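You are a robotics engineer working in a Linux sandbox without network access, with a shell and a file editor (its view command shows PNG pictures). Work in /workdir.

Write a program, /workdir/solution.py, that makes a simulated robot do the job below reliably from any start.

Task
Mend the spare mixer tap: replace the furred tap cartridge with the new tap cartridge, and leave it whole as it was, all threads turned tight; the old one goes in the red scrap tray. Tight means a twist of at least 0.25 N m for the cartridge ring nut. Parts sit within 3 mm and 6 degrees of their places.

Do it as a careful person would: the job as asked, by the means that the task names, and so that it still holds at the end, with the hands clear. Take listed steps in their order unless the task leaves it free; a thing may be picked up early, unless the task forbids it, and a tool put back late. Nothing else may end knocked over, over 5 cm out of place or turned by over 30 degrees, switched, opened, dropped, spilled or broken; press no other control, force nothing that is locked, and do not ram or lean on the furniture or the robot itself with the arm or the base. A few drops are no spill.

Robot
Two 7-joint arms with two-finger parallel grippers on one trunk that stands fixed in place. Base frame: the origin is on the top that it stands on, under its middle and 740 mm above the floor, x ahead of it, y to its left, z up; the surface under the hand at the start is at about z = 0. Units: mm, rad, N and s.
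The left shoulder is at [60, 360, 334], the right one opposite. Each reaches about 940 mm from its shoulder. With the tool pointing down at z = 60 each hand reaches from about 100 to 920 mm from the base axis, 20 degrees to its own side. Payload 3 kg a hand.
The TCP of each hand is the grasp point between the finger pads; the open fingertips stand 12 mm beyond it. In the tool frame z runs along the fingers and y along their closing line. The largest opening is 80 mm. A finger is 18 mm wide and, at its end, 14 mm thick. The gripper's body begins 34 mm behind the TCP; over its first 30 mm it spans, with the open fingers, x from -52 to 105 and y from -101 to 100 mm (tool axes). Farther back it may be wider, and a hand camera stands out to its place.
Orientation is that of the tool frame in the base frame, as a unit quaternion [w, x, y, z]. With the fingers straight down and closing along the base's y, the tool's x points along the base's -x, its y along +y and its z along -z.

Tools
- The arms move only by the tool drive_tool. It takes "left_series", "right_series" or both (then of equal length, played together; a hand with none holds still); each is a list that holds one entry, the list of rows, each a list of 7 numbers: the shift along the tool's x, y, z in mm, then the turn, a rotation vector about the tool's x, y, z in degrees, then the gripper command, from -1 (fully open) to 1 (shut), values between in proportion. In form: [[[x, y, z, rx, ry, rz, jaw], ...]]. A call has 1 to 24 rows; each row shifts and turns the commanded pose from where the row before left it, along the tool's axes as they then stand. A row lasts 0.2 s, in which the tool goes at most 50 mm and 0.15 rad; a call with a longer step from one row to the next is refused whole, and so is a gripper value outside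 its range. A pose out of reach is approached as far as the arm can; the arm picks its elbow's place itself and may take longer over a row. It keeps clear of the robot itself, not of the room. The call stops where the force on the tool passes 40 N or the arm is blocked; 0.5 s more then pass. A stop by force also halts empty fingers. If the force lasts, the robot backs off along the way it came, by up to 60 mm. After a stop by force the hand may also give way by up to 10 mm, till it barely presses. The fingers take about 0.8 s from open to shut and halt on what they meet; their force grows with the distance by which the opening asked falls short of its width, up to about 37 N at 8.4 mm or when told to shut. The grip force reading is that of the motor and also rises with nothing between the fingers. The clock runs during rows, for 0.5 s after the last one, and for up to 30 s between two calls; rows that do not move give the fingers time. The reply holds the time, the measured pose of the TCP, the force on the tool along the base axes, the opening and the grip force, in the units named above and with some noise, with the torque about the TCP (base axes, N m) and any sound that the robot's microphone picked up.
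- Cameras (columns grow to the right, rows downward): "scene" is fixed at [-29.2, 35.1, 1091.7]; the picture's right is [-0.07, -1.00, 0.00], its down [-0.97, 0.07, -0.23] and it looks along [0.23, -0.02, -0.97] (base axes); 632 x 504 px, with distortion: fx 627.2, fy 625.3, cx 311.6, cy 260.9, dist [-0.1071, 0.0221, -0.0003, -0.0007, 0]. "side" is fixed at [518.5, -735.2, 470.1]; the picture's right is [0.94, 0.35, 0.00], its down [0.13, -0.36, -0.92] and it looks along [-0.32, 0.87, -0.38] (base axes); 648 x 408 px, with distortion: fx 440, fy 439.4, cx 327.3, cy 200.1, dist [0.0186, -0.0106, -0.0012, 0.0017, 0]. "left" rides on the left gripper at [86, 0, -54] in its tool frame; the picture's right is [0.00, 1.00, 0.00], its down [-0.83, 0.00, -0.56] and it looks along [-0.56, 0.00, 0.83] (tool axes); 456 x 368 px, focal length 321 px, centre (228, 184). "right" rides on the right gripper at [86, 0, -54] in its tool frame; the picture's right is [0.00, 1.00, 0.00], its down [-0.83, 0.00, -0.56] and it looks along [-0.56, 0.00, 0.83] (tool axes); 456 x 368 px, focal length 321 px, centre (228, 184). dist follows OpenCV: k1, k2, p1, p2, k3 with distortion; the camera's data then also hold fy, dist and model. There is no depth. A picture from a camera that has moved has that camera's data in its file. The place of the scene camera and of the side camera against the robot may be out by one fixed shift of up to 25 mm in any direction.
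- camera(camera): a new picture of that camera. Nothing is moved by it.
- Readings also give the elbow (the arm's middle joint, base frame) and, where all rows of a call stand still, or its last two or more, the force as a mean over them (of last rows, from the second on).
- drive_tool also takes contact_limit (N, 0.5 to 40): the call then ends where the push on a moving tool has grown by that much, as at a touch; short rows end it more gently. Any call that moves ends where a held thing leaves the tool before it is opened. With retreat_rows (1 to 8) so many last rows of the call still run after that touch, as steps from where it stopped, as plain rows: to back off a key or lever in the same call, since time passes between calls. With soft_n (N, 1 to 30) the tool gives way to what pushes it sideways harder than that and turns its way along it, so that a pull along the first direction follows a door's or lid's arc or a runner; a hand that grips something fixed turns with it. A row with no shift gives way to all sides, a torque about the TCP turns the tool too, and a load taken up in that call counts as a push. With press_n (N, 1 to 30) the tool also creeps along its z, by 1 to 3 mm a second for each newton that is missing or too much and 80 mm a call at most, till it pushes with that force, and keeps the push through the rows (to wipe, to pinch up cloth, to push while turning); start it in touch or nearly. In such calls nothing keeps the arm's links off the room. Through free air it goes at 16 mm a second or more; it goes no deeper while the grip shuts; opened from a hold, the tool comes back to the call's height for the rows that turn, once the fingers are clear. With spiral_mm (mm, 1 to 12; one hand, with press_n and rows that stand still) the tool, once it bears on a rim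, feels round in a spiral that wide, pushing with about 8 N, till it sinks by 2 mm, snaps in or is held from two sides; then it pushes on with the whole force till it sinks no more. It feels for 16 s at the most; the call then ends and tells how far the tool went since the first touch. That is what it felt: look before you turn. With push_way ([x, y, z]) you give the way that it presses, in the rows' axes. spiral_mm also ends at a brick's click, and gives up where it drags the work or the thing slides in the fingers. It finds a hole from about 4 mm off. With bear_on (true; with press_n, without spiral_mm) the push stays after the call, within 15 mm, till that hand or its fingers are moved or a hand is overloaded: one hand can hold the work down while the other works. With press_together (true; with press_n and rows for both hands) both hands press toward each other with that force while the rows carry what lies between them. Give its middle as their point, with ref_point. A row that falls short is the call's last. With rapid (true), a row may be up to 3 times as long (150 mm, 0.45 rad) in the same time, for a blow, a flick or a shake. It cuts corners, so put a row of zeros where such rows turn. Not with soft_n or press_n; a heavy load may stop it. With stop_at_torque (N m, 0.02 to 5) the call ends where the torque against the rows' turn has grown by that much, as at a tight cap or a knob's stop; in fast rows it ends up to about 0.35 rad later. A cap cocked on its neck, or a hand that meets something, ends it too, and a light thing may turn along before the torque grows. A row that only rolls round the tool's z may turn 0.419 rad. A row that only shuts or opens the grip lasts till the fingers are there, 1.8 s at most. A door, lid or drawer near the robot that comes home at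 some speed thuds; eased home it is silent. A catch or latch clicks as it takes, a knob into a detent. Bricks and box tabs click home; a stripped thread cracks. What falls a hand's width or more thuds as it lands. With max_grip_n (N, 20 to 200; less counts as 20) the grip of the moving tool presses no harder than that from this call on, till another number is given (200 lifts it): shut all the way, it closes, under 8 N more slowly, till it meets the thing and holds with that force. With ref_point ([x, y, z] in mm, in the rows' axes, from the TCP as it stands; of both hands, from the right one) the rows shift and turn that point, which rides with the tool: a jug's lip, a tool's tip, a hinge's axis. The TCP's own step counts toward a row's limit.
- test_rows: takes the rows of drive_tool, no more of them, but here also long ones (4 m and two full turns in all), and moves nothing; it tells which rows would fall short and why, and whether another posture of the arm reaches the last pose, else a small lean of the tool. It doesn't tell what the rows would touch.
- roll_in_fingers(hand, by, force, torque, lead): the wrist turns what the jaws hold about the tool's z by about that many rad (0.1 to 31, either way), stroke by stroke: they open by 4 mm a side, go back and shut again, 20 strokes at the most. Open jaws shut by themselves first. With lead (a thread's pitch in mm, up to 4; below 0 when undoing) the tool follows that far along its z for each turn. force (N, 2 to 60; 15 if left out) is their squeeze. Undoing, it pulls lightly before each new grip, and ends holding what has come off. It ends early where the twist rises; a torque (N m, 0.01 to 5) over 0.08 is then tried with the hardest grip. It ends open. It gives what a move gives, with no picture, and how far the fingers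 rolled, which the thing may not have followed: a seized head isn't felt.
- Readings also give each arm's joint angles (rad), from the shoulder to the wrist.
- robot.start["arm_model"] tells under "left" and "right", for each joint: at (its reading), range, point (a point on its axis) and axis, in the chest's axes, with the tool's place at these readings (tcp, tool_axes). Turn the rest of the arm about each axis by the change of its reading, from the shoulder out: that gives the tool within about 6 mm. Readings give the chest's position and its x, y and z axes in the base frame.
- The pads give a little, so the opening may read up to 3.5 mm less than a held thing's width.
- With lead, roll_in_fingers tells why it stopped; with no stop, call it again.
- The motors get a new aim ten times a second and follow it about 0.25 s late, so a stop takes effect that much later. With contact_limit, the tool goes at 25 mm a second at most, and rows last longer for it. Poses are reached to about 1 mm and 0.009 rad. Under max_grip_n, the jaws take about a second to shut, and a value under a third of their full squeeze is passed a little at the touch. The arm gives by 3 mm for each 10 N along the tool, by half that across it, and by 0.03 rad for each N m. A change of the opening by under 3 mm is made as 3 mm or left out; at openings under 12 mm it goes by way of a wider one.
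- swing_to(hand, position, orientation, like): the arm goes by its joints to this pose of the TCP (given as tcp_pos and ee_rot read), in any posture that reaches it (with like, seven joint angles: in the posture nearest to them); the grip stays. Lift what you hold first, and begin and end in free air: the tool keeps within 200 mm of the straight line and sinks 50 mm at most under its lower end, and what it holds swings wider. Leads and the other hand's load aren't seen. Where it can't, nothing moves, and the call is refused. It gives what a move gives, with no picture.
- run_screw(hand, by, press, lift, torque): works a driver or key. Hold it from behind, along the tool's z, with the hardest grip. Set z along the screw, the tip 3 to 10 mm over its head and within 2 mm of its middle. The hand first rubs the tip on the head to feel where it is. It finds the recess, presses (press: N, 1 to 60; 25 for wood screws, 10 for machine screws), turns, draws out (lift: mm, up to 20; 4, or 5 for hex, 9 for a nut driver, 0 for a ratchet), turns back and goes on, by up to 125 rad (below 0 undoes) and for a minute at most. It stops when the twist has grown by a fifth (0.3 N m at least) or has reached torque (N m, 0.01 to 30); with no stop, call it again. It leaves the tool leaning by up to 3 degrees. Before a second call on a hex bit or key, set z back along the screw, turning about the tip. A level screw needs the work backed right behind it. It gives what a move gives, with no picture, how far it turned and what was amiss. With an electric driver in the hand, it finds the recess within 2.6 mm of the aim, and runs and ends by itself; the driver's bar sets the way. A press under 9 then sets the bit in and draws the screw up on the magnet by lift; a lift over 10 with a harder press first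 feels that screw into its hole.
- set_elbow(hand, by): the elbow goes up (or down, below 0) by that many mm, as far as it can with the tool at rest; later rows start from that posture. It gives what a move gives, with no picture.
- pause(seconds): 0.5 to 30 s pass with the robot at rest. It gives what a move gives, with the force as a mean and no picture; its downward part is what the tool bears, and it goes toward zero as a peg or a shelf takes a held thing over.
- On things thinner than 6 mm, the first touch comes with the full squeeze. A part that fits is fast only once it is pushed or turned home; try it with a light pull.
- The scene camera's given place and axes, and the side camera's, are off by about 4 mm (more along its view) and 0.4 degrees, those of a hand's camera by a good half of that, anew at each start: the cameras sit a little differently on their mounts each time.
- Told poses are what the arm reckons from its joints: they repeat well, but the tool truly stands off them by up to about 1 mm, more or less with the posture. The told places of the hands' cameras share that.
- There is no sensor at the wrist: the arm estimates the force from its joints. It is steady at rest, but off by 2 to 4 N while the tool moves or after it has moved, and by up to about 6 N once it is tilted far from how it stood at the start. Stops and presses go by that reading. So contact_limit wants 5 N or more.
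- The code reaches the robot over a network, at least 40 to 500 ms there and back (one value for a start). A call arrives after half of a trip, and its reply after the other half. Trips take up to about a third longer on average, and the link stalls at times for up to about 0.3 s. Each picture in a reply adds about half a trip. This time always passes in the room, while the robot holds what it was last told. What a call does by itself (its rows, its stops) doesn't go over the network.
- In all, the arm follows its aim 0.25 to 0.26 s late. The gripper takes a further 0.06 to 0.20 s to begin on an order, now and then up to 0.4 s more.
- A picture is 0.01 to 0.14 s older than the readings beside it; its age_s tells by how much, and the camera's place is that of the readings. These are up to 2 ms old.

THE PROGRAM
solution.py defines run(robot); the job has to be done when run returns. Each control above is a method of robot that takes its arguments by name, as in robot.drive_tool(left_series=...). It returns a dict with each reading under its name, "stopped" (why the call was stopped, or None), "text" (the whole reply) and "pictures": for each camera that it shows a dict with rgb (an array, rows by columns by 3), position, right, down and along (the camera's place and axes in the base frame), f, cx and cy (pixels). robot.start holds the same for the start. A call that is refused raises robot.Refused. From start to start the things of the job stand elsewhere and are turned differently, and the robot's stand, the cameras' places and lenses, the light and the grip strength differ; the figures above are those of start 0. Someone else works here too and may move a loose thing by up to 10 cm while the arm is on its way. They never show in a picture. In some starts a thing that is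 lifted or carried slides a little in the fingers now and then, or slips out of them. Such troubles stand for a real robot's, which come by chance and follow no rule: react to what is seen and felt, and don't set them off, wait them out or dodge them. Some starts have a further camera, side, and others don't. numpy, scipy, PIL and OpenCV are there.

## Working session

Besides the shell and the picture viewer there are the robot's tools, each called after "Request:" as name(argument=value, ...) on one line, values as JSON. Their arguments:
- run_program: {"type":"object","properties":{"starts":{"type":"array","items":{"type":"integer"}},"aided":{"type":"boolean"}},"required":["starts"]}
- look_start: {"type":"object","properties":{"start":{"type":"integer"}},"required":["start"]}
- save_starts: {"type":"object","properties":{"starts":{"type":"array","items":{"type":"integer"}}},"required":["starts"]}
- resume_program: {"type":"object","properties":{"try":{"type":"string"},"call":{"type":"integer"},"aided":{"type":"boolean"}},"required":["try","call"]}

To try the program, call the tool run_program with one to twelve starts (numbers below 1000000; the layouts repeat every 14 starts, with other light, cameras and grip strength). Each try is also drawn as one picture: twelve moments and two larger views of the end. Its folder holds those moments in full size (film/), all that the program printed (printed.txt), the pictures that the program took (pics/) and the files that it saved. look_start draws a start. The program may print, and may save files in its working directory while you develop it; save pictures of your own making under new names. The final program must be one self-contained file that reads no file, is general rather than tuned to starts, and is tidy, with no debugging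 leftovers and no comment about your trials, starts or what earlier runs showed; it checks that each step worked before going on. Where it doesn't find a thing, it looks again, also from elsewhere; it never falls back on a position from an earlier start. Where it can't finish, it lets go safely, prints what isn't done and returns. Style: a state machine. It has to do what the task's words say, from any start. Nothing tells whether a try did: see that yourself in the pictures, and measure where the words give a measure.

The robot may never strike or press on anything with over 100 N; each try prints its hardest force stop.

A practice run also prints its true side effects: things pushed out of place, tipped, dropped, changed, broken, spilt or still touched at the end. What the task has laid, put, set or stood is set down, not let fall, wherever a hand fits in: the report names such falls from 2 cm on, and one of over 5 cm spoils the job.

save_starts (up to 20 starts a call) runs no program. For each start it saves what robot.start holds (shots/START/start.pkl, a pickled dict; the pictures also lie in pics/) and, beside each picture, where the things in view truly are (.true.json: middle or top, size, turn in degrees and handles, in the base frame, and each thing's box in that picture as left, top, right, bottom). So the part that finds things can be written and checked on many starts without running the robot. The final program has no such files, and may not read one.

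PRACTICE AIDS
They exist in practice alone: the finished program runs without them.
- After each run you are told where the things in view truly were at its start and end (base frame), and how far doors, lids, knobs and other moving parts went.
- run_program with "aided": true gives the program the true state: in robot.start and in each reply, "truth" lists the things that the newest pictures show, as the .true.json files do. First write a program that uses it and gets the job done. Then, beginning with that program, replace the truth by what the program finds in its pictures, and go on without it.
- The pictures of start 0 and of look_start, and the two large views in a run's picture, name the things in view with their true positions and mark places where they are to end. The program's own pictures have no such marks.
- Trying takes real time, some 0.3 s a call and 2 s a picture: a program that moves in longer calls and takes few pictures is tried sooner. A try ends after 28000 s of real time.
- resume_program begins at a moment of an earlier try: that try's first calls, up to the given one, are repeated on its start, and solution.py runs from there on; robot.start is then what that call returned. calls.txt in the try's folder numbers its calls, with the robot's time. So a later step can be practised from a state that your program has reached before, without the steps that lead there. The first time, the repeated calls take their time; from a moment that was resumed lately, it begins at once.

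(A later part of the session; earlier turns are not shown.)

```bash
cd /workdir; cat dev/src/e_motion.py
```

```text
# ------------------------------------------------------------------------------------ motion

LAYERS = np.linspace(0, 275, 16)    # whatever is large and has not been seen past counts as this high
MARGIN = 22.0                       # by so much a large thing may be mapped too big
STIFFNESS = 2.3                     # N for each mm that the hand is held back along its fingers
MAST = [((0, 0, 0), (0, 0, 60), 45), ((-60, 0, 92), (50, 0, 92), 33), ((-10, 0, 100), (-190, 0, 1000), 24)]

# The hand in the tool's axes: balls (x, y, z, radius), corners (x, z), and points of the fingers from their pads.
FINGERTIP = 12.3
HAND = np.array([(x, y, z, 27) for x in (-24, 8) for y in (-76, -38, 0, 38, 76) for z in (-60, -85)]
                + [(86, 0, -54, 22), (55, 0, -72, 16), (-46, 0, -48, 8)]
                + [(0, 0, z, 54) for z in (-130, -175, -220)], float)
TIP_CORNERS = np.array([(-9, FINGERTIP), (9, FINGERTIP)])
BODY_CORNERS = np.array([(-52, -44.5), (96, -49), (-52, -130)])
FINGERS = np.array(list(product((-9.5, 0, 9.5), (-22, -12, -1.5, 1.5, 12, 22), np.arange(13, -35, -4.0))))
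CAMERA, CAMERA_AIM = np.array([86.0, 0.0, -54.0]), np.array([-0.62, 0.0, 0.78])
NO_LOAD = np.zeros((0, 4))

# Balls along the forearm: how far back from the wrist, how far inward, and their radius.
FOREARM = np.array([(0, 0, 56), (0, 78, 54), (75, 80, 45), (145, 50, 48), (215, 0, 58)], float)


def hang(corners, pitch):
    """How far the lowest of these corners of the hand is under the TCP."""
    pitch = np.radians(pitch)
    return (np.stack([np.sin(pitch), np.cos(pitch)], axis=-1) @ corners.T).max(axis=-1)


def least_height(pitch):
    """How low over a level surface the TCP may go."""
    return max(hang(TIP_CORNERS, pitch), hang(BODY_CORNERS, pitch) + 4.5)


def straddles(pose, width, part, lie):
    """Tell whether the fingers, at this pose and so wide apart, are clear of the part."""
    fingers = lie.local(Lie.of_tool(pose).at(FINGERS + np.sign(FINGERS) * [0, width / 2, 0]))
    return not any(solid.holds(fingers).any() for solid in part.solids)


class Block:
    """An upright box with rounded corners; with no half length and half width, a cylinder."""

    def __init__(self, place, height, radius, heading=0.0, half=(0.0, 0.0)):
        self.middle, self.height, self.radius = point(place, 0), height, radius
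        self.axes, self.half = level(heading + np.array([0.0, 90.0])), np.array(half, float)

    def corners(self):
        ways = level(np.arange(15, 360, 30.0))
        rim = self.middle + (np.sign(ways @ self.axes.T) * self.half) @ self.axes + self.radius * ways
        return np.vstack([rim, rim + self.height * UP])

    def distance(self, points):
        aside = np.linalg.norm(np.maximum(abs((points - self.middle) @ self.axes.T) - self.half, 0), axis=-1)
        return np.hypot(np.maximum(aside - self.radius, 0), np.maximum(points[..., 2] - self.height, 0))


class Room:
    """What the hands must keep clear of."""

    def __init__(self):
        self.to_wall = np.zeros(GRID.shape[:2])
        self.to_clutter = np.zeros((len(LAYERS), *GRID.shape[:2]))
        self.things = {}        # name: blocks
        self.arms = []

    def columns(self):
        return MAST + [(point(arm.shoulder, 0), point(arm.shoulder, z), radius)
                       for arm in self.arms for z, radius in ((70, 82), (334, 60))]

    def map(self, overhead, close, small):
        """Map the large things and the walls. Space is free where a view shows the table through it."""
        def shows_table(view, z=0.0):
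            return ndimage.binary_erosion(view.from_above(view.table, GRID + z * UP) > 0.5, iterations=1 + int(z / 100))

        def around(place, radius):
            return apart(GRID, place) < radius

        seen = np.any([shows_table(view) for view in overhead], axis=0)
        hidden = [(overhead[0].on_level(overhead[0].project(point(arm.shoulder, z)), 0), 110 + z / 6)
                  for arm in self.arms for z in range(0, 420, 30)]
        free = np.any([seen, GRID[..., 0] < 0] + [around(*patch) for patch in small + hidden], axis=0)
        solid = cv2.morphologyEx((~free).astype(np.uint8), cv2.MORPH_CLOSE, disc(3))
        large = cv2.dilate(cv2.morphologyEx(solid, cv2.MORPH_OPEN, disc(90 / CELL)), disc(44 / CELL)) & solid
        bare = np.any([shows_table(view) for view in close], axis=0)
        footing = cv2.morphologyEx(large & ~bare, cv2.MORPH_OPEN, disc(9))
        large = ndimage.binary_propagation(footing, mask=large)     # with no footing, it was only hidden from above
        empty = [np.any([~large] + [shows_table(view, z) for view in overhead + close], axis=0) for z in LAYERS]
        self.to_clutter = ndimage.distance_transform_edt(empty, sampling=(LAYERS[1], CELL, CELL))

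        for view in close:
            seen |= shows_table(view) & around(view.origin, 1.3 * view.origin[2])
        inside = cv2.morphologyEx(seen.astype(np.uint8), cv2.MORPH_OPEN, disc(6)).astype(bool)
        for arm in self.arms:
            inside |= around(arm.shoulder, 170) | around(arm.home, 140)
        hull = cv2.convexHull(np.argwhere(inside)[:, ::-1].astype(np.int32))
        self.to_wall = ndimage.distance_transform_edt(cv2.fillConvexPoly(np.zeros_like(solid), hull, 1)) * CELL - 20

    def clearance(self, centres, radii, mover=None, ignore=()):
        """How far each of these balls is from the nearest obstacle, the table apart."""
        z = centres[..., 2]
        cells = np.array([z / LAYERS[1], *np.moveaxis((centres - GRID[0, 0])[..., :2] / CELL, -1, 0)])
        gap = np.hypot(ndimage.map_coordinates(self.to_clutter, cells, order=1, mode="nearest"),
                       np.maximum(z - LAYERS[-1], 0)) + MARGIN * ("margin" in ignore)
        gap = np.minimum(gap, ndimage.map_coordinates(self.to_wall, cells[1:], order=1, mode="nearest"))
        for name, blocks in self.things.items():
            for block in () if name in ignore else blocks:
                gap = np.minimum(gap, block.distance(centres))
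        limbs = [limb for arm in self.arms if arm is not mover and "arms" not in ignore for limb in arm.limbs()]
        for a, b, radius in () if "robot" in ignore else self.columns() + limbs:
            gap = np.minimum(gap, distance_to_segment(centres, np.array(a, float), np.array(b, float)) - radius)
        return gap - radii


class Arm:
    """One arm: its reach, its way round obstacles, and the calls that move it."""

    UPPER, FORE, WRIST_BACK, WRIST_ASIDE = 326.6, 392.8, 207.0, 88.0
    SPAN = (196.0, 702.0)       # least and greatest distance from the shoulder to the wrist
    ROOMY, TIGHT = 16.0, 3.0    # the clearance wanted on the way, and the least at a grasp

    def __init__(self, robot, side, room):
        self.robot, self.side, self.room = robot, side, room
        self.reply = robot.start
        self.shoulder = np.array([60.0, 360.0 if side == "left" else -360.0, 334.0])
        self.twist_middle = 45.0 if side == "right" else -45.0
        self.pose = np.zeros(5)                     # the commanded pose
        self.pose = self.home = self.measured()
        self.way_back = None                        # where its sweep out of the way began
        self.opening = 80.0                         # the commanded opening
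        self.load = NO_LOAD                         # balls round the held part, in the tool's axes
        self.grip = 0.0                             # the opening at which that part is held
        self.latched = False                        # whether the last catch that it heard snapped in, or popped out
        self.barred = []                            # poses at which it has fallen short or met something
        self.mount = np.zeros(6)                    # the error of the hand camera's told place
        room.arms.append(self)

    # Readings.

    def call(self, control, **arguments):
        self.reply = getattr(self.robot, control)(**arguments)
        for sound in re.findall(r"\b(?:snap|pop)\b", self.reply["text"]):
            self.latched = sound == "snap"

    def read(self, name):
        return np.array(self.reply[f"{self.side}_{name}"], float)

    def tool(self):
        return Lie(self.read("tcp_pos"), Rotation.from_quat(np.roll(self.read("ee_rot"), -1)).as_matrix())

    def measured(self):
        pose = pose_of(self.read("tcp_pos"), self.tool().axes)
        pose[3] = self.pose[3] + wrap(pose[3] - self.pose[3])
        return pose

    def force(self):
        return self.read("mean force" if f"{self.side}_mean force" in self.reply else "wrist_force")

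    def look(self):
        return View(self.robot.camera(camera=self.side)["pictures"][self.side]).correct(self.mount)

    # The arm's shape, reckoned for the posture with the elbow up.

    def polar(self, pose):
        """Bearing and distance from the shoulder, height, twist of the wrist, and pitch."""
        away = pose[..., :3] - self.shoulder
        twist = wrap(pose[..., 3] - bearing(away) - self.twist_middle) + self.twist_middle
        return np.stack([bearing(away), np.hypot(away[..., 0], away[..., 1]), pose[..., 2], twist, pose[..., 4]], -1)

    def unpolar(self, polar):
        place = self.shoulder + level(polar[..., 0]) * polar[..., 1:2]
        return np.stack([place[..., 0], place[..., 1], polar[..., 2], polar[..., 0] + polar[..., 3], polar[..., 4]], -1)

    def joints(self, poses):
        """The elbow, the wrist, and the margin of reach at these poses."""
        fingers = tool_axes(poses)[..., 2]
        flange = poses[..., :3] - self.WRIST_BACK * fingers
        across = level(bearing(flange - self.shoulder) + 90)
        aside = unit(np.cross(fingers, across))
        wrist = flange - self.WRIST_ASIDE * aside
        span = np.linalg.norm(wrist - self.shoulder, axis=-1, keepdims=True)
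        toward = (wrist - self.shoulder) / span
        along = (self.UPPER ** 2 - self.FORE ** 2 + span ** 2) / (2 * span)
        upward = unit(UP - toward * toward[..., 2:])
        elbow = self.shoulder + along * toward + np.sqrt(np.maximum(self.UPPER ** 2 - along ** 2, 0)) * upward
        polar = self.polar(poses)
        forearm = unit(wrist - elbow)
        bend = np.degrees(np.arctan2((forearm * aside).sum(axis=-1), (forearm * fingers).sum(axis=-1)))
        skew = np.degrees(np.arcsin(abs((fingers * across).sum(axis=-1))))
        margins = [span[..., 0] - self.SPAN[0], self.SPAN[1] - span[..., 0],
                   1.5 * (bend + 19), 3 * (30 + np.clip(bend, 0, 45) / 3 - skew),
                   150 - abs(polar[..., 3] - self.twist_middle), 156 - abs(polar[..., 0])]
        return elbow, wrist, np.min(margins, axis=0)

    def posture(self, pose):
        """The joint angles of the posture with the elbow up, near enough to choose it by."""
        elbow, wrist, _ = self.joints(pose)
        turn = bearing(wrist - self.shoulder)
        upper, fore, fingers = (np.degrees(np.arctan2(limb @ level(turn), limb[2])) for limb in
                                (elbow - self.shoulder, wrist - elbow, tool_axes(pose)[:, 2]))
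        upper, fore, mirror = upper - 14.6, fore % 360 + 12.1, np.sign(self.twist_middle)
        twist = self.polar(pose)[3] + wrap(self.polar(pose)[0] - turn)
        return np.radians([mirror * turn, upper, 0, fore - upper, 0, wrap(fingers - fore), -mirror * twist])

    def limbs(self):
        elbow, wrist, _ = self.joints(self.pose)
        across, axes = level(self.polar(self.pose)[0] + 90), tool_axes(self.pose)
        palm = self.pose[:3] - 60 * axes[:, 2]
        return [(self.shoulder - 70 * across, self.shoulder + 70 * across, 52), (self.shoulder, elbow, 62),
                (elbow, wrist, 70), (wrist, palm, 70), (palm - 70 * axes[:, 1], palm + 70 * axes[:, 1], 60)]

    def clearance(self, poses, ignore=(), opening=None):
        """The clearance of the hand, its load and the forearm at each pose; below 0 if out of reach."""
        half = (self.opening if opening is None else opening) / 2
        fingers = [(0, sign * (half + out), z, radius) for sign in (-1, 1)
                   for out, z, radius in ((8, 2, 11), (11, -12, 13), (14, -26, 15))]
        balls = np.vstack([HAND, fingers, self.load])
        elbow, wrist, reach = self.joints(poses)
        centres = poses[..., None, :3] + balls[:, :3] @ np.swapaxes(tool_axes(poses), -1, -2)
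        inward = level(bearing(wrist - self.shoulder) + 2 * self.twist_middle)
        forearm = wrist[..., None, :] + FOREARM[:, :2] @ np.stack([unit(elbow - wrist), inward], axis=-2)
        gaps = self.room.clearance(np.concatenate([centres, forearm], axis=-2), np.r_[balls[:, 3], FOREARM[:, 2]],
                                   self, ignore)
        over_table = poses[..., 2] - hang(BODY_CORNERS, poses[..., 4])
        return np.where(reach < 0, reach - 100, np.minimum(gaps.min(axis=-1), over_table))

    # Planning.

    def cost(self, poses, back, ignore=(), opening=None):
        """What speaks against each pose, come to from so far back: little room, a folded arm, a twisted wrist."""
        way = np.stack([backed_off(poses, distance) for distance in np.linspace(0, back, 3 if back else 1)])
        room = self.clearance(way, ignore, opening).min(axis=0)
        strain = np.maximum(30 - self.joints(poses)[2], 0) + abs(self.polar(poses)[..., 3]) / 20
        for pose in self.barred:
            strain += 50 * (apart(poses, pose) + abs(wrap(poses[..., 3:] - pose[3:])).sum(axis=-1) < 70)
        return np.where(room > self.TIGHT, strain - np.minimum(room, 40) / 2 - np.minimum(room, 15) + 35, np.inf)

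    def routes(self, goal):
        """Free ways to the goal, the lowest first; each is a list of legs, each an array of poses."""
        a, b = self.polar(self.pose), self.polar(goal)
        ends = self.clearance(np.array([self.pose, goal]))
        wanted = min(self.ROOMY, ends.min() - 1)
        share = np.linspace(0, 1, 21)[:, None]
        early, late = np.clip(2.5 * share, 0, 1), np.clip(2.5 * share - 1.5, 0, 1)
        turns = [(share, share), (early, early), (late, late)]
        if abs(a[4] - b[4]) > 20:
            turns += [(early, late), (late, early)]
        low, high = sorted((a[2], b[2]))
        rises = (0, 25, 55, 90, 140, 200, 270, 340, -90, -180)
        heights = [None] + [high + rise for rise in rises if high + rise >= low]
        for height, bulge, turn in product(heights, (0, 60, -60, 140, -140), turns):
            across = a + (b - a) * np.hstack([share, share, share, *turn])
            across[:, 1] += bulge * np.sin(np.pi * share[:, 0])
            if height is not None:
                across[:, 2] = height
            legs = [np.linspace(a, across[0], 9), across, np.linspace(across[-1], b, 9)]
            legs = [self.unpolar(leg) for leg in legs if np.ptp(leg, axis=0).max() > 0.01]
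            way = np.vstack([goal, *legs])
            away = np.minimum(*(np.linalg.norm((way - end)[:, :3], axis=1) for end in (self.pose, goal)))
            if (self.clearance(way) >= np.maximum(wanted, np.minimum(away / 8 - 8, 7))).all():
                yield legs

    def series(self, poses, openings=None):
        poses = np.vstack([self.pose, poses])
        axes = tool_axes(poses)
        shifts = np.einsum("nij,ni->nj", axes[:-1], np.diff(poses[:, :3], axis=0))
        turns = Rotation.from_matrix(np.swapaxes(axes[:-1], 1, 2) @ axes[1:]).as_rotvec(degrees=True)
        grips = 1 - np.array(openings or [self.opening] * len(shifts)) / 40
        return {f"{self.side}_series": [np.c_[shifts, turns, grips].tolist()]}

    def can_follow(self, poses):
        return not self.robot.test_rows(**self.series(poses)).get(f"{self.side} hand would fall short")

    def can_turn(self, start, end):
        """Tell whether the hand, now above the start, could turn to its yaw, go down to it and turn on to the end."""
        above = raised(start, self.pose[2] - start[2])
        turn = self.polar(start)[3] - self.polar(self.pose)[3]
        return self.can_follow([*np.linspace(above - [0, 0, 0, turn, 0], above, 4), *np.linspace(start, end, 4)])

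    # Moving.

    def drive(self, poses, openings=None, **options):
        """Play these poses, one a row. Tells whether the call was stopped by a touch or a twist."""
        for first in range(0, len(poses), 24):
            batch = np.array(poses[first:first + 24])
            self.call("drive_tool", **self.series(batch, openings), **options)
            stopped = self.reply["stopped"] or ""
            short = "as far as the arm can" in self.reply["text"] or "arm near" in stopped
            self.pose = batch[-1]
            if stopped or short:
                self.pose = raised(self.measured(), -self.force()[2] / STIFFNESS)
            if len(self.load) and self.read("opening") < self.grip - 3:
                raise Trouble("the part has slipped")
            if short or (stopped and not options) or "left the tool" in stopped:
                self.barred.append(batch[-1])
                kind = OutOfReach if short else Trouble
                raise kind(f"the {self.side} arm was stopped: {stopped or 'out of reach'}")
            if stopped:
                return True
        return False

    def steps(self, leg, step):
        """The leg cut into rows."""
        leg = np.vstack([self.pose, leg])
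        leg[:, 3] = np.unwrap(leg[:, 3], period=360)
        change = np.diff(leg, axis=0)
        cost = np.maximum(np.linalg.norm(change[:, :3], axis=1) / step, np.hypot(change[:, 3], change[:, 4]) / 8)
        clock = np.r_[0, np.cumsum(cost + 1e-6)]
        ticks = np.linspace(0, clock[-1], int(np.ceil(clock[-1])) + 1)[1:]
        return np.stack([np.interp(ticks, clock, column) for column in leg.T], axis=1)

    def move(self, pose, step=20.0, rest=0, **options):
        """Go straight to the pose, and rest there for so many rows."""
        return self.drive([*self.steps([pose], step)] + [pose] * rest, **options)

    def retreat(self, pose, **options):
        """Go straight toward the pose, as far as the arm can."""
        with suppress(OutOfReach):
            self.move(pose, **options)

    def travel(self, goal, then=()):
        """Go round the obstacles to the goal, if the arm can do that and then go on as told."""
        for _, legs in zip(range(5), self.routes(goal)):
            corners = [pose for leg in legs for pose in (leg[2::2] if len(leg) > 9 else leg[-1:])]
            if self.can_follow(corners + list(then) or [goal]):
                try:
                    for leg in legs:
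                        self.drive(self.steps(leg, 25.0 if len(self.load) else 40.0))
                except OutOfReach:
                    return False
                return True
        return False

    def reach(self, poses, costs, back, onward=0.0):
        """Go and wait so far behind the best of these poses that the arm can go on to; return that pose."""
        poses = [poses[index] for index in np.argsort(costs)[:20] if np.isfinite(costs[index])]
        for _ in range(3):
            self.raise_elbow()
            for pose in poses:
                if self.travel(backed_off(pose, back), [raised(pose, onward)]):
                    self.raise_elbow()
                    self.settle()
                    return pose
            if not poses or not self.make_room():
                break
        return None

    def make_room(self):
        """If the hand is hemmed in, go to a pose close by from which it can rise more freely."""
        shifts, share = (0, -50, 50), np.linspace(0, 1, 8)[:, None, None]
        changes = np.array(list(product(shifts, shifts, (0, 50), (0, -30, 30), (0, -self.pose[4], -20))))
        poses = self.pose + changes
        way = self.clearance(self.pose + share * changes)
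        above = self.clearance(poses + share * np.outer(np.maximum(320 - poses[:, 2], 0), [0, 0, 1, 0, 0]))
        gains = np.minimum(above.min(axis=0), 25) - np.linalg.norm(changes, axis=1) / 20
        gains[way.min(axis=0) < min(way[0, 0], self.ROOMY) - 2] = -np.inf
        for index in np.argsort(-gains)[:10]:
            if gains[index] > gains[0] and self.can_follow([poses[index]]):
                self.move(poses[index], step=10)
                return True
        return False

    def settle(self, tolerance=1.1):
        """In free air: if the reckoned pose has drifted from the measured one, go to it anew."""
        goal = self.pose
        for _ in range(2):
            error = self.measured() - goal
            if np.linalg.norm(error[:3]) > tolerance or abs(wrap(error[3:])).max() > 0.9:
                self.pose = self.measured()
                self.move(goal, rest=1)

    def jaws(self, *openings):
        """Take the fingers through these openings, one a row, and return the opening that they reach."""
        openings = np.clip(openings + openings[-1:], 0, 80).tolist()
        self.opening = openings[-1]
        self.drive([self.pose] * len(openings), openings)
        return float(self.read("opening"))

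    def slacken(self):
        """Ease the squeeze before letting go, since opening from a hard grip can jolt the arm."""
        width = float(self.read("opening"))
        if self.opening == 0 and width > 16:
            self.jaws(width - 3, width - 3)

    def lower(self, pose):
        """Go down to the pose, the last of the way slowly, and stop at a touch."""
        near = raised(pose, np.clip(self.pose[2] - pose[2], 0, 9))
        rows = [*self.steps([near], 4), *np.linspace(near, pose, 6)[1:], pose, pose]
        self.drive(rows, contact_limit=9)

    def press(self, force, depth):
        """Push straight down with up to this force, but no more than so deep, or till a catch snaps in."""
        z = floor = self.measured()[2]
        while (push := self.force()[2]) < force - 2 and z > floor - depth and not self.latched:
            self.move(raised(self.pose, -min(0.7 * (force - push) + 1, 9) / STIFFNESS), step=2, rest=3)
            sunk, z = z - self.measured()[2], self.measured()[2]
            if sunk < 0.4 and self.force()[2] < push + 1:
                break
        self.ease()

    def ease(self):
        """Take the push off what the hand bears on, without pulling at it."""
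        z = self.measured()[2]
        for _ in range(3):
            if self.force()[2] > 6 and self.measured()[2] < z + 1:
                self.move(raised(self.pose, (self.force()[2] - 3) / STIFFNESS / 1.5), step=4, rest=2)
        self.pose = raised(self.measured(), -max(self.force()[2], 0) / STIFFNESS / 1.5)

    def feel_in(self):
        """Bear on a rim and feel round in a spiral, till what the hand holds sinks home."""
        self.drive([self.pose] * 3, press_n=12, spiral_mm=4)
        self.pose = self.measured()

    def roll(self, **options):
        """Let the wrist screw on what the fingers hold. Tells whether the twist rose to the torque asked."""
        wrist = self.read("joint angles")[6]
        self.call("roll_in_fingers", hand=self.side, **options)
        turned = np.degrees(self.read("joint angles")[6] - wrist)
        self.pose = self.pose - [0, 0, 0, np.sign(self.twist_middle) * turned, 0]
        self.pose, self.opening = self.measured(), float(self.read("opening"))
        return "torque asked" in (self.reply["stopped"] or "")

    def untwist(self):
        """In free air: get back into the usual posture, if the wrist has been wound out of it."""
        self.raise_elbow()
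        if abs(self.read("joint angles") - self.posture(self.pose)).max() > 0.8:
            if self.travel(raised(self.pose, max(330 - self.pose[2], 0))):
                self.swing(self.pose)

    def raise_elbow(self):
        rise = self.joints(self.pose)[0][2] - self.read("elbow")[2]
        if rise > 6:
            self.call("set_elbow", hand=self.side, by=float(rise + 10))

    def swing(self, pose):
        """Go to a pose in free air by the joints, into the posture with the elbow up."""
        turn = np.roll(Rotation.from_matrix(tool_axes(pose)).as_quat(), 1)
        try:
            self.call("swing_to", hand=self.side, position=pose[:3].tolist(), orientation=turn.tolist(),
                      like=self.posture(pose).tolist())
        except self.robot.Refused:
            return
        self.pose = pose
        if self.reply["stopped"]:
            raise Stuck(f"the {self.side} arm has met something: {self.reply['stopped']}")

    def aloft(self, turn):
        """The high pose in which the arm points this way; behind the robot it stretches its elbow away."""
        distance = np.interp(np.abs(turn), (70, 110), (420, 490))
        return self.unpolar(np.stack(np.broadcast_arrays(turn, distance, 430.0, 0.0, 0.0), axis=-1))

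    def sweep(self, turn):
        """Sweep round the shoulder till the arm points this way: slowly and by feel, as it may be unseen."""
        start = self.polar(self.pose)
        for end in np.linspace(start[0], turn, int(abs(turn - start[0]) // 50) + 2)[1:]:
            touched, arc = True, self.aloft(np.linspace(self.polar(self.pose)[0], end, 9))
            with suppress(OutOfReach):
                touched = self.drive(self.steps(arc[1:], 40.0), contact_limit=14)
            if touched:
                self.move(self.aloft(self.polar(self.pose)[0] - 8 * np.sign(turn - start[0])))
            self.swing(self.pose)
            if touched:
                return


class Hold(NamedTuple):
    """A part in the fingers, with its lie in the tool's axes."""
    part: Part
    lie: Lie

    @property
    def upright_pitch(self):
        """The pitch at which the part would be upright."""
        return wrap(20 - np.degrees(np.arctan2(self.lie.axes[0, 2], -self.lie.axes[2, 2]))) - 20

    def pose_for(self, place, z, yaw, pitch=None):
        """The pose that has the part over the place, its lowest point at z; upright, if no pitch is given."""
        pose = pose_at(place, z, yaw, self.upright_pitch if pitch is None else pitch)
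        lie = self.lie.out_of(Lie((0, 0, 0), tool_axes(pose)))
        pose[:3] -= point(lie.at(self.part.middle) if lie.tilt > 8 else lie.foot, self.part.lowest(lie))
        return pose

    def fall(self, pitch):
        """How far over a surface the part still is when the hand, at this pitch, can go no lower."""
        return max(least_height(pitch) - 1 - self.pose_for((0, 0), 0, 0, pitch)[2], 0)

    def best_pitch(self):
        """The pitch for putting the part down on its foot or else on its side, and what speaks against it."""
        def cost(pitch):
            tilt = abs(pitch - self.upright_pitch)
            steady = tilt < self.part.tipping or abs(tilt - 90) < 3 and self.part is not NUT
            return (tilt + 1.5 * self.fall(pitch) if steady and self.fall(pitch) < 36 else 200 + abs(pitch) / 10), pitch

        pitches = np.linspace(np.clip(self.upright_pitch, -91, 50), 0, 47 if abs(self.upright_pitch) > 20 else 3)
        return min(map(cost, pitches))[::-1]
```

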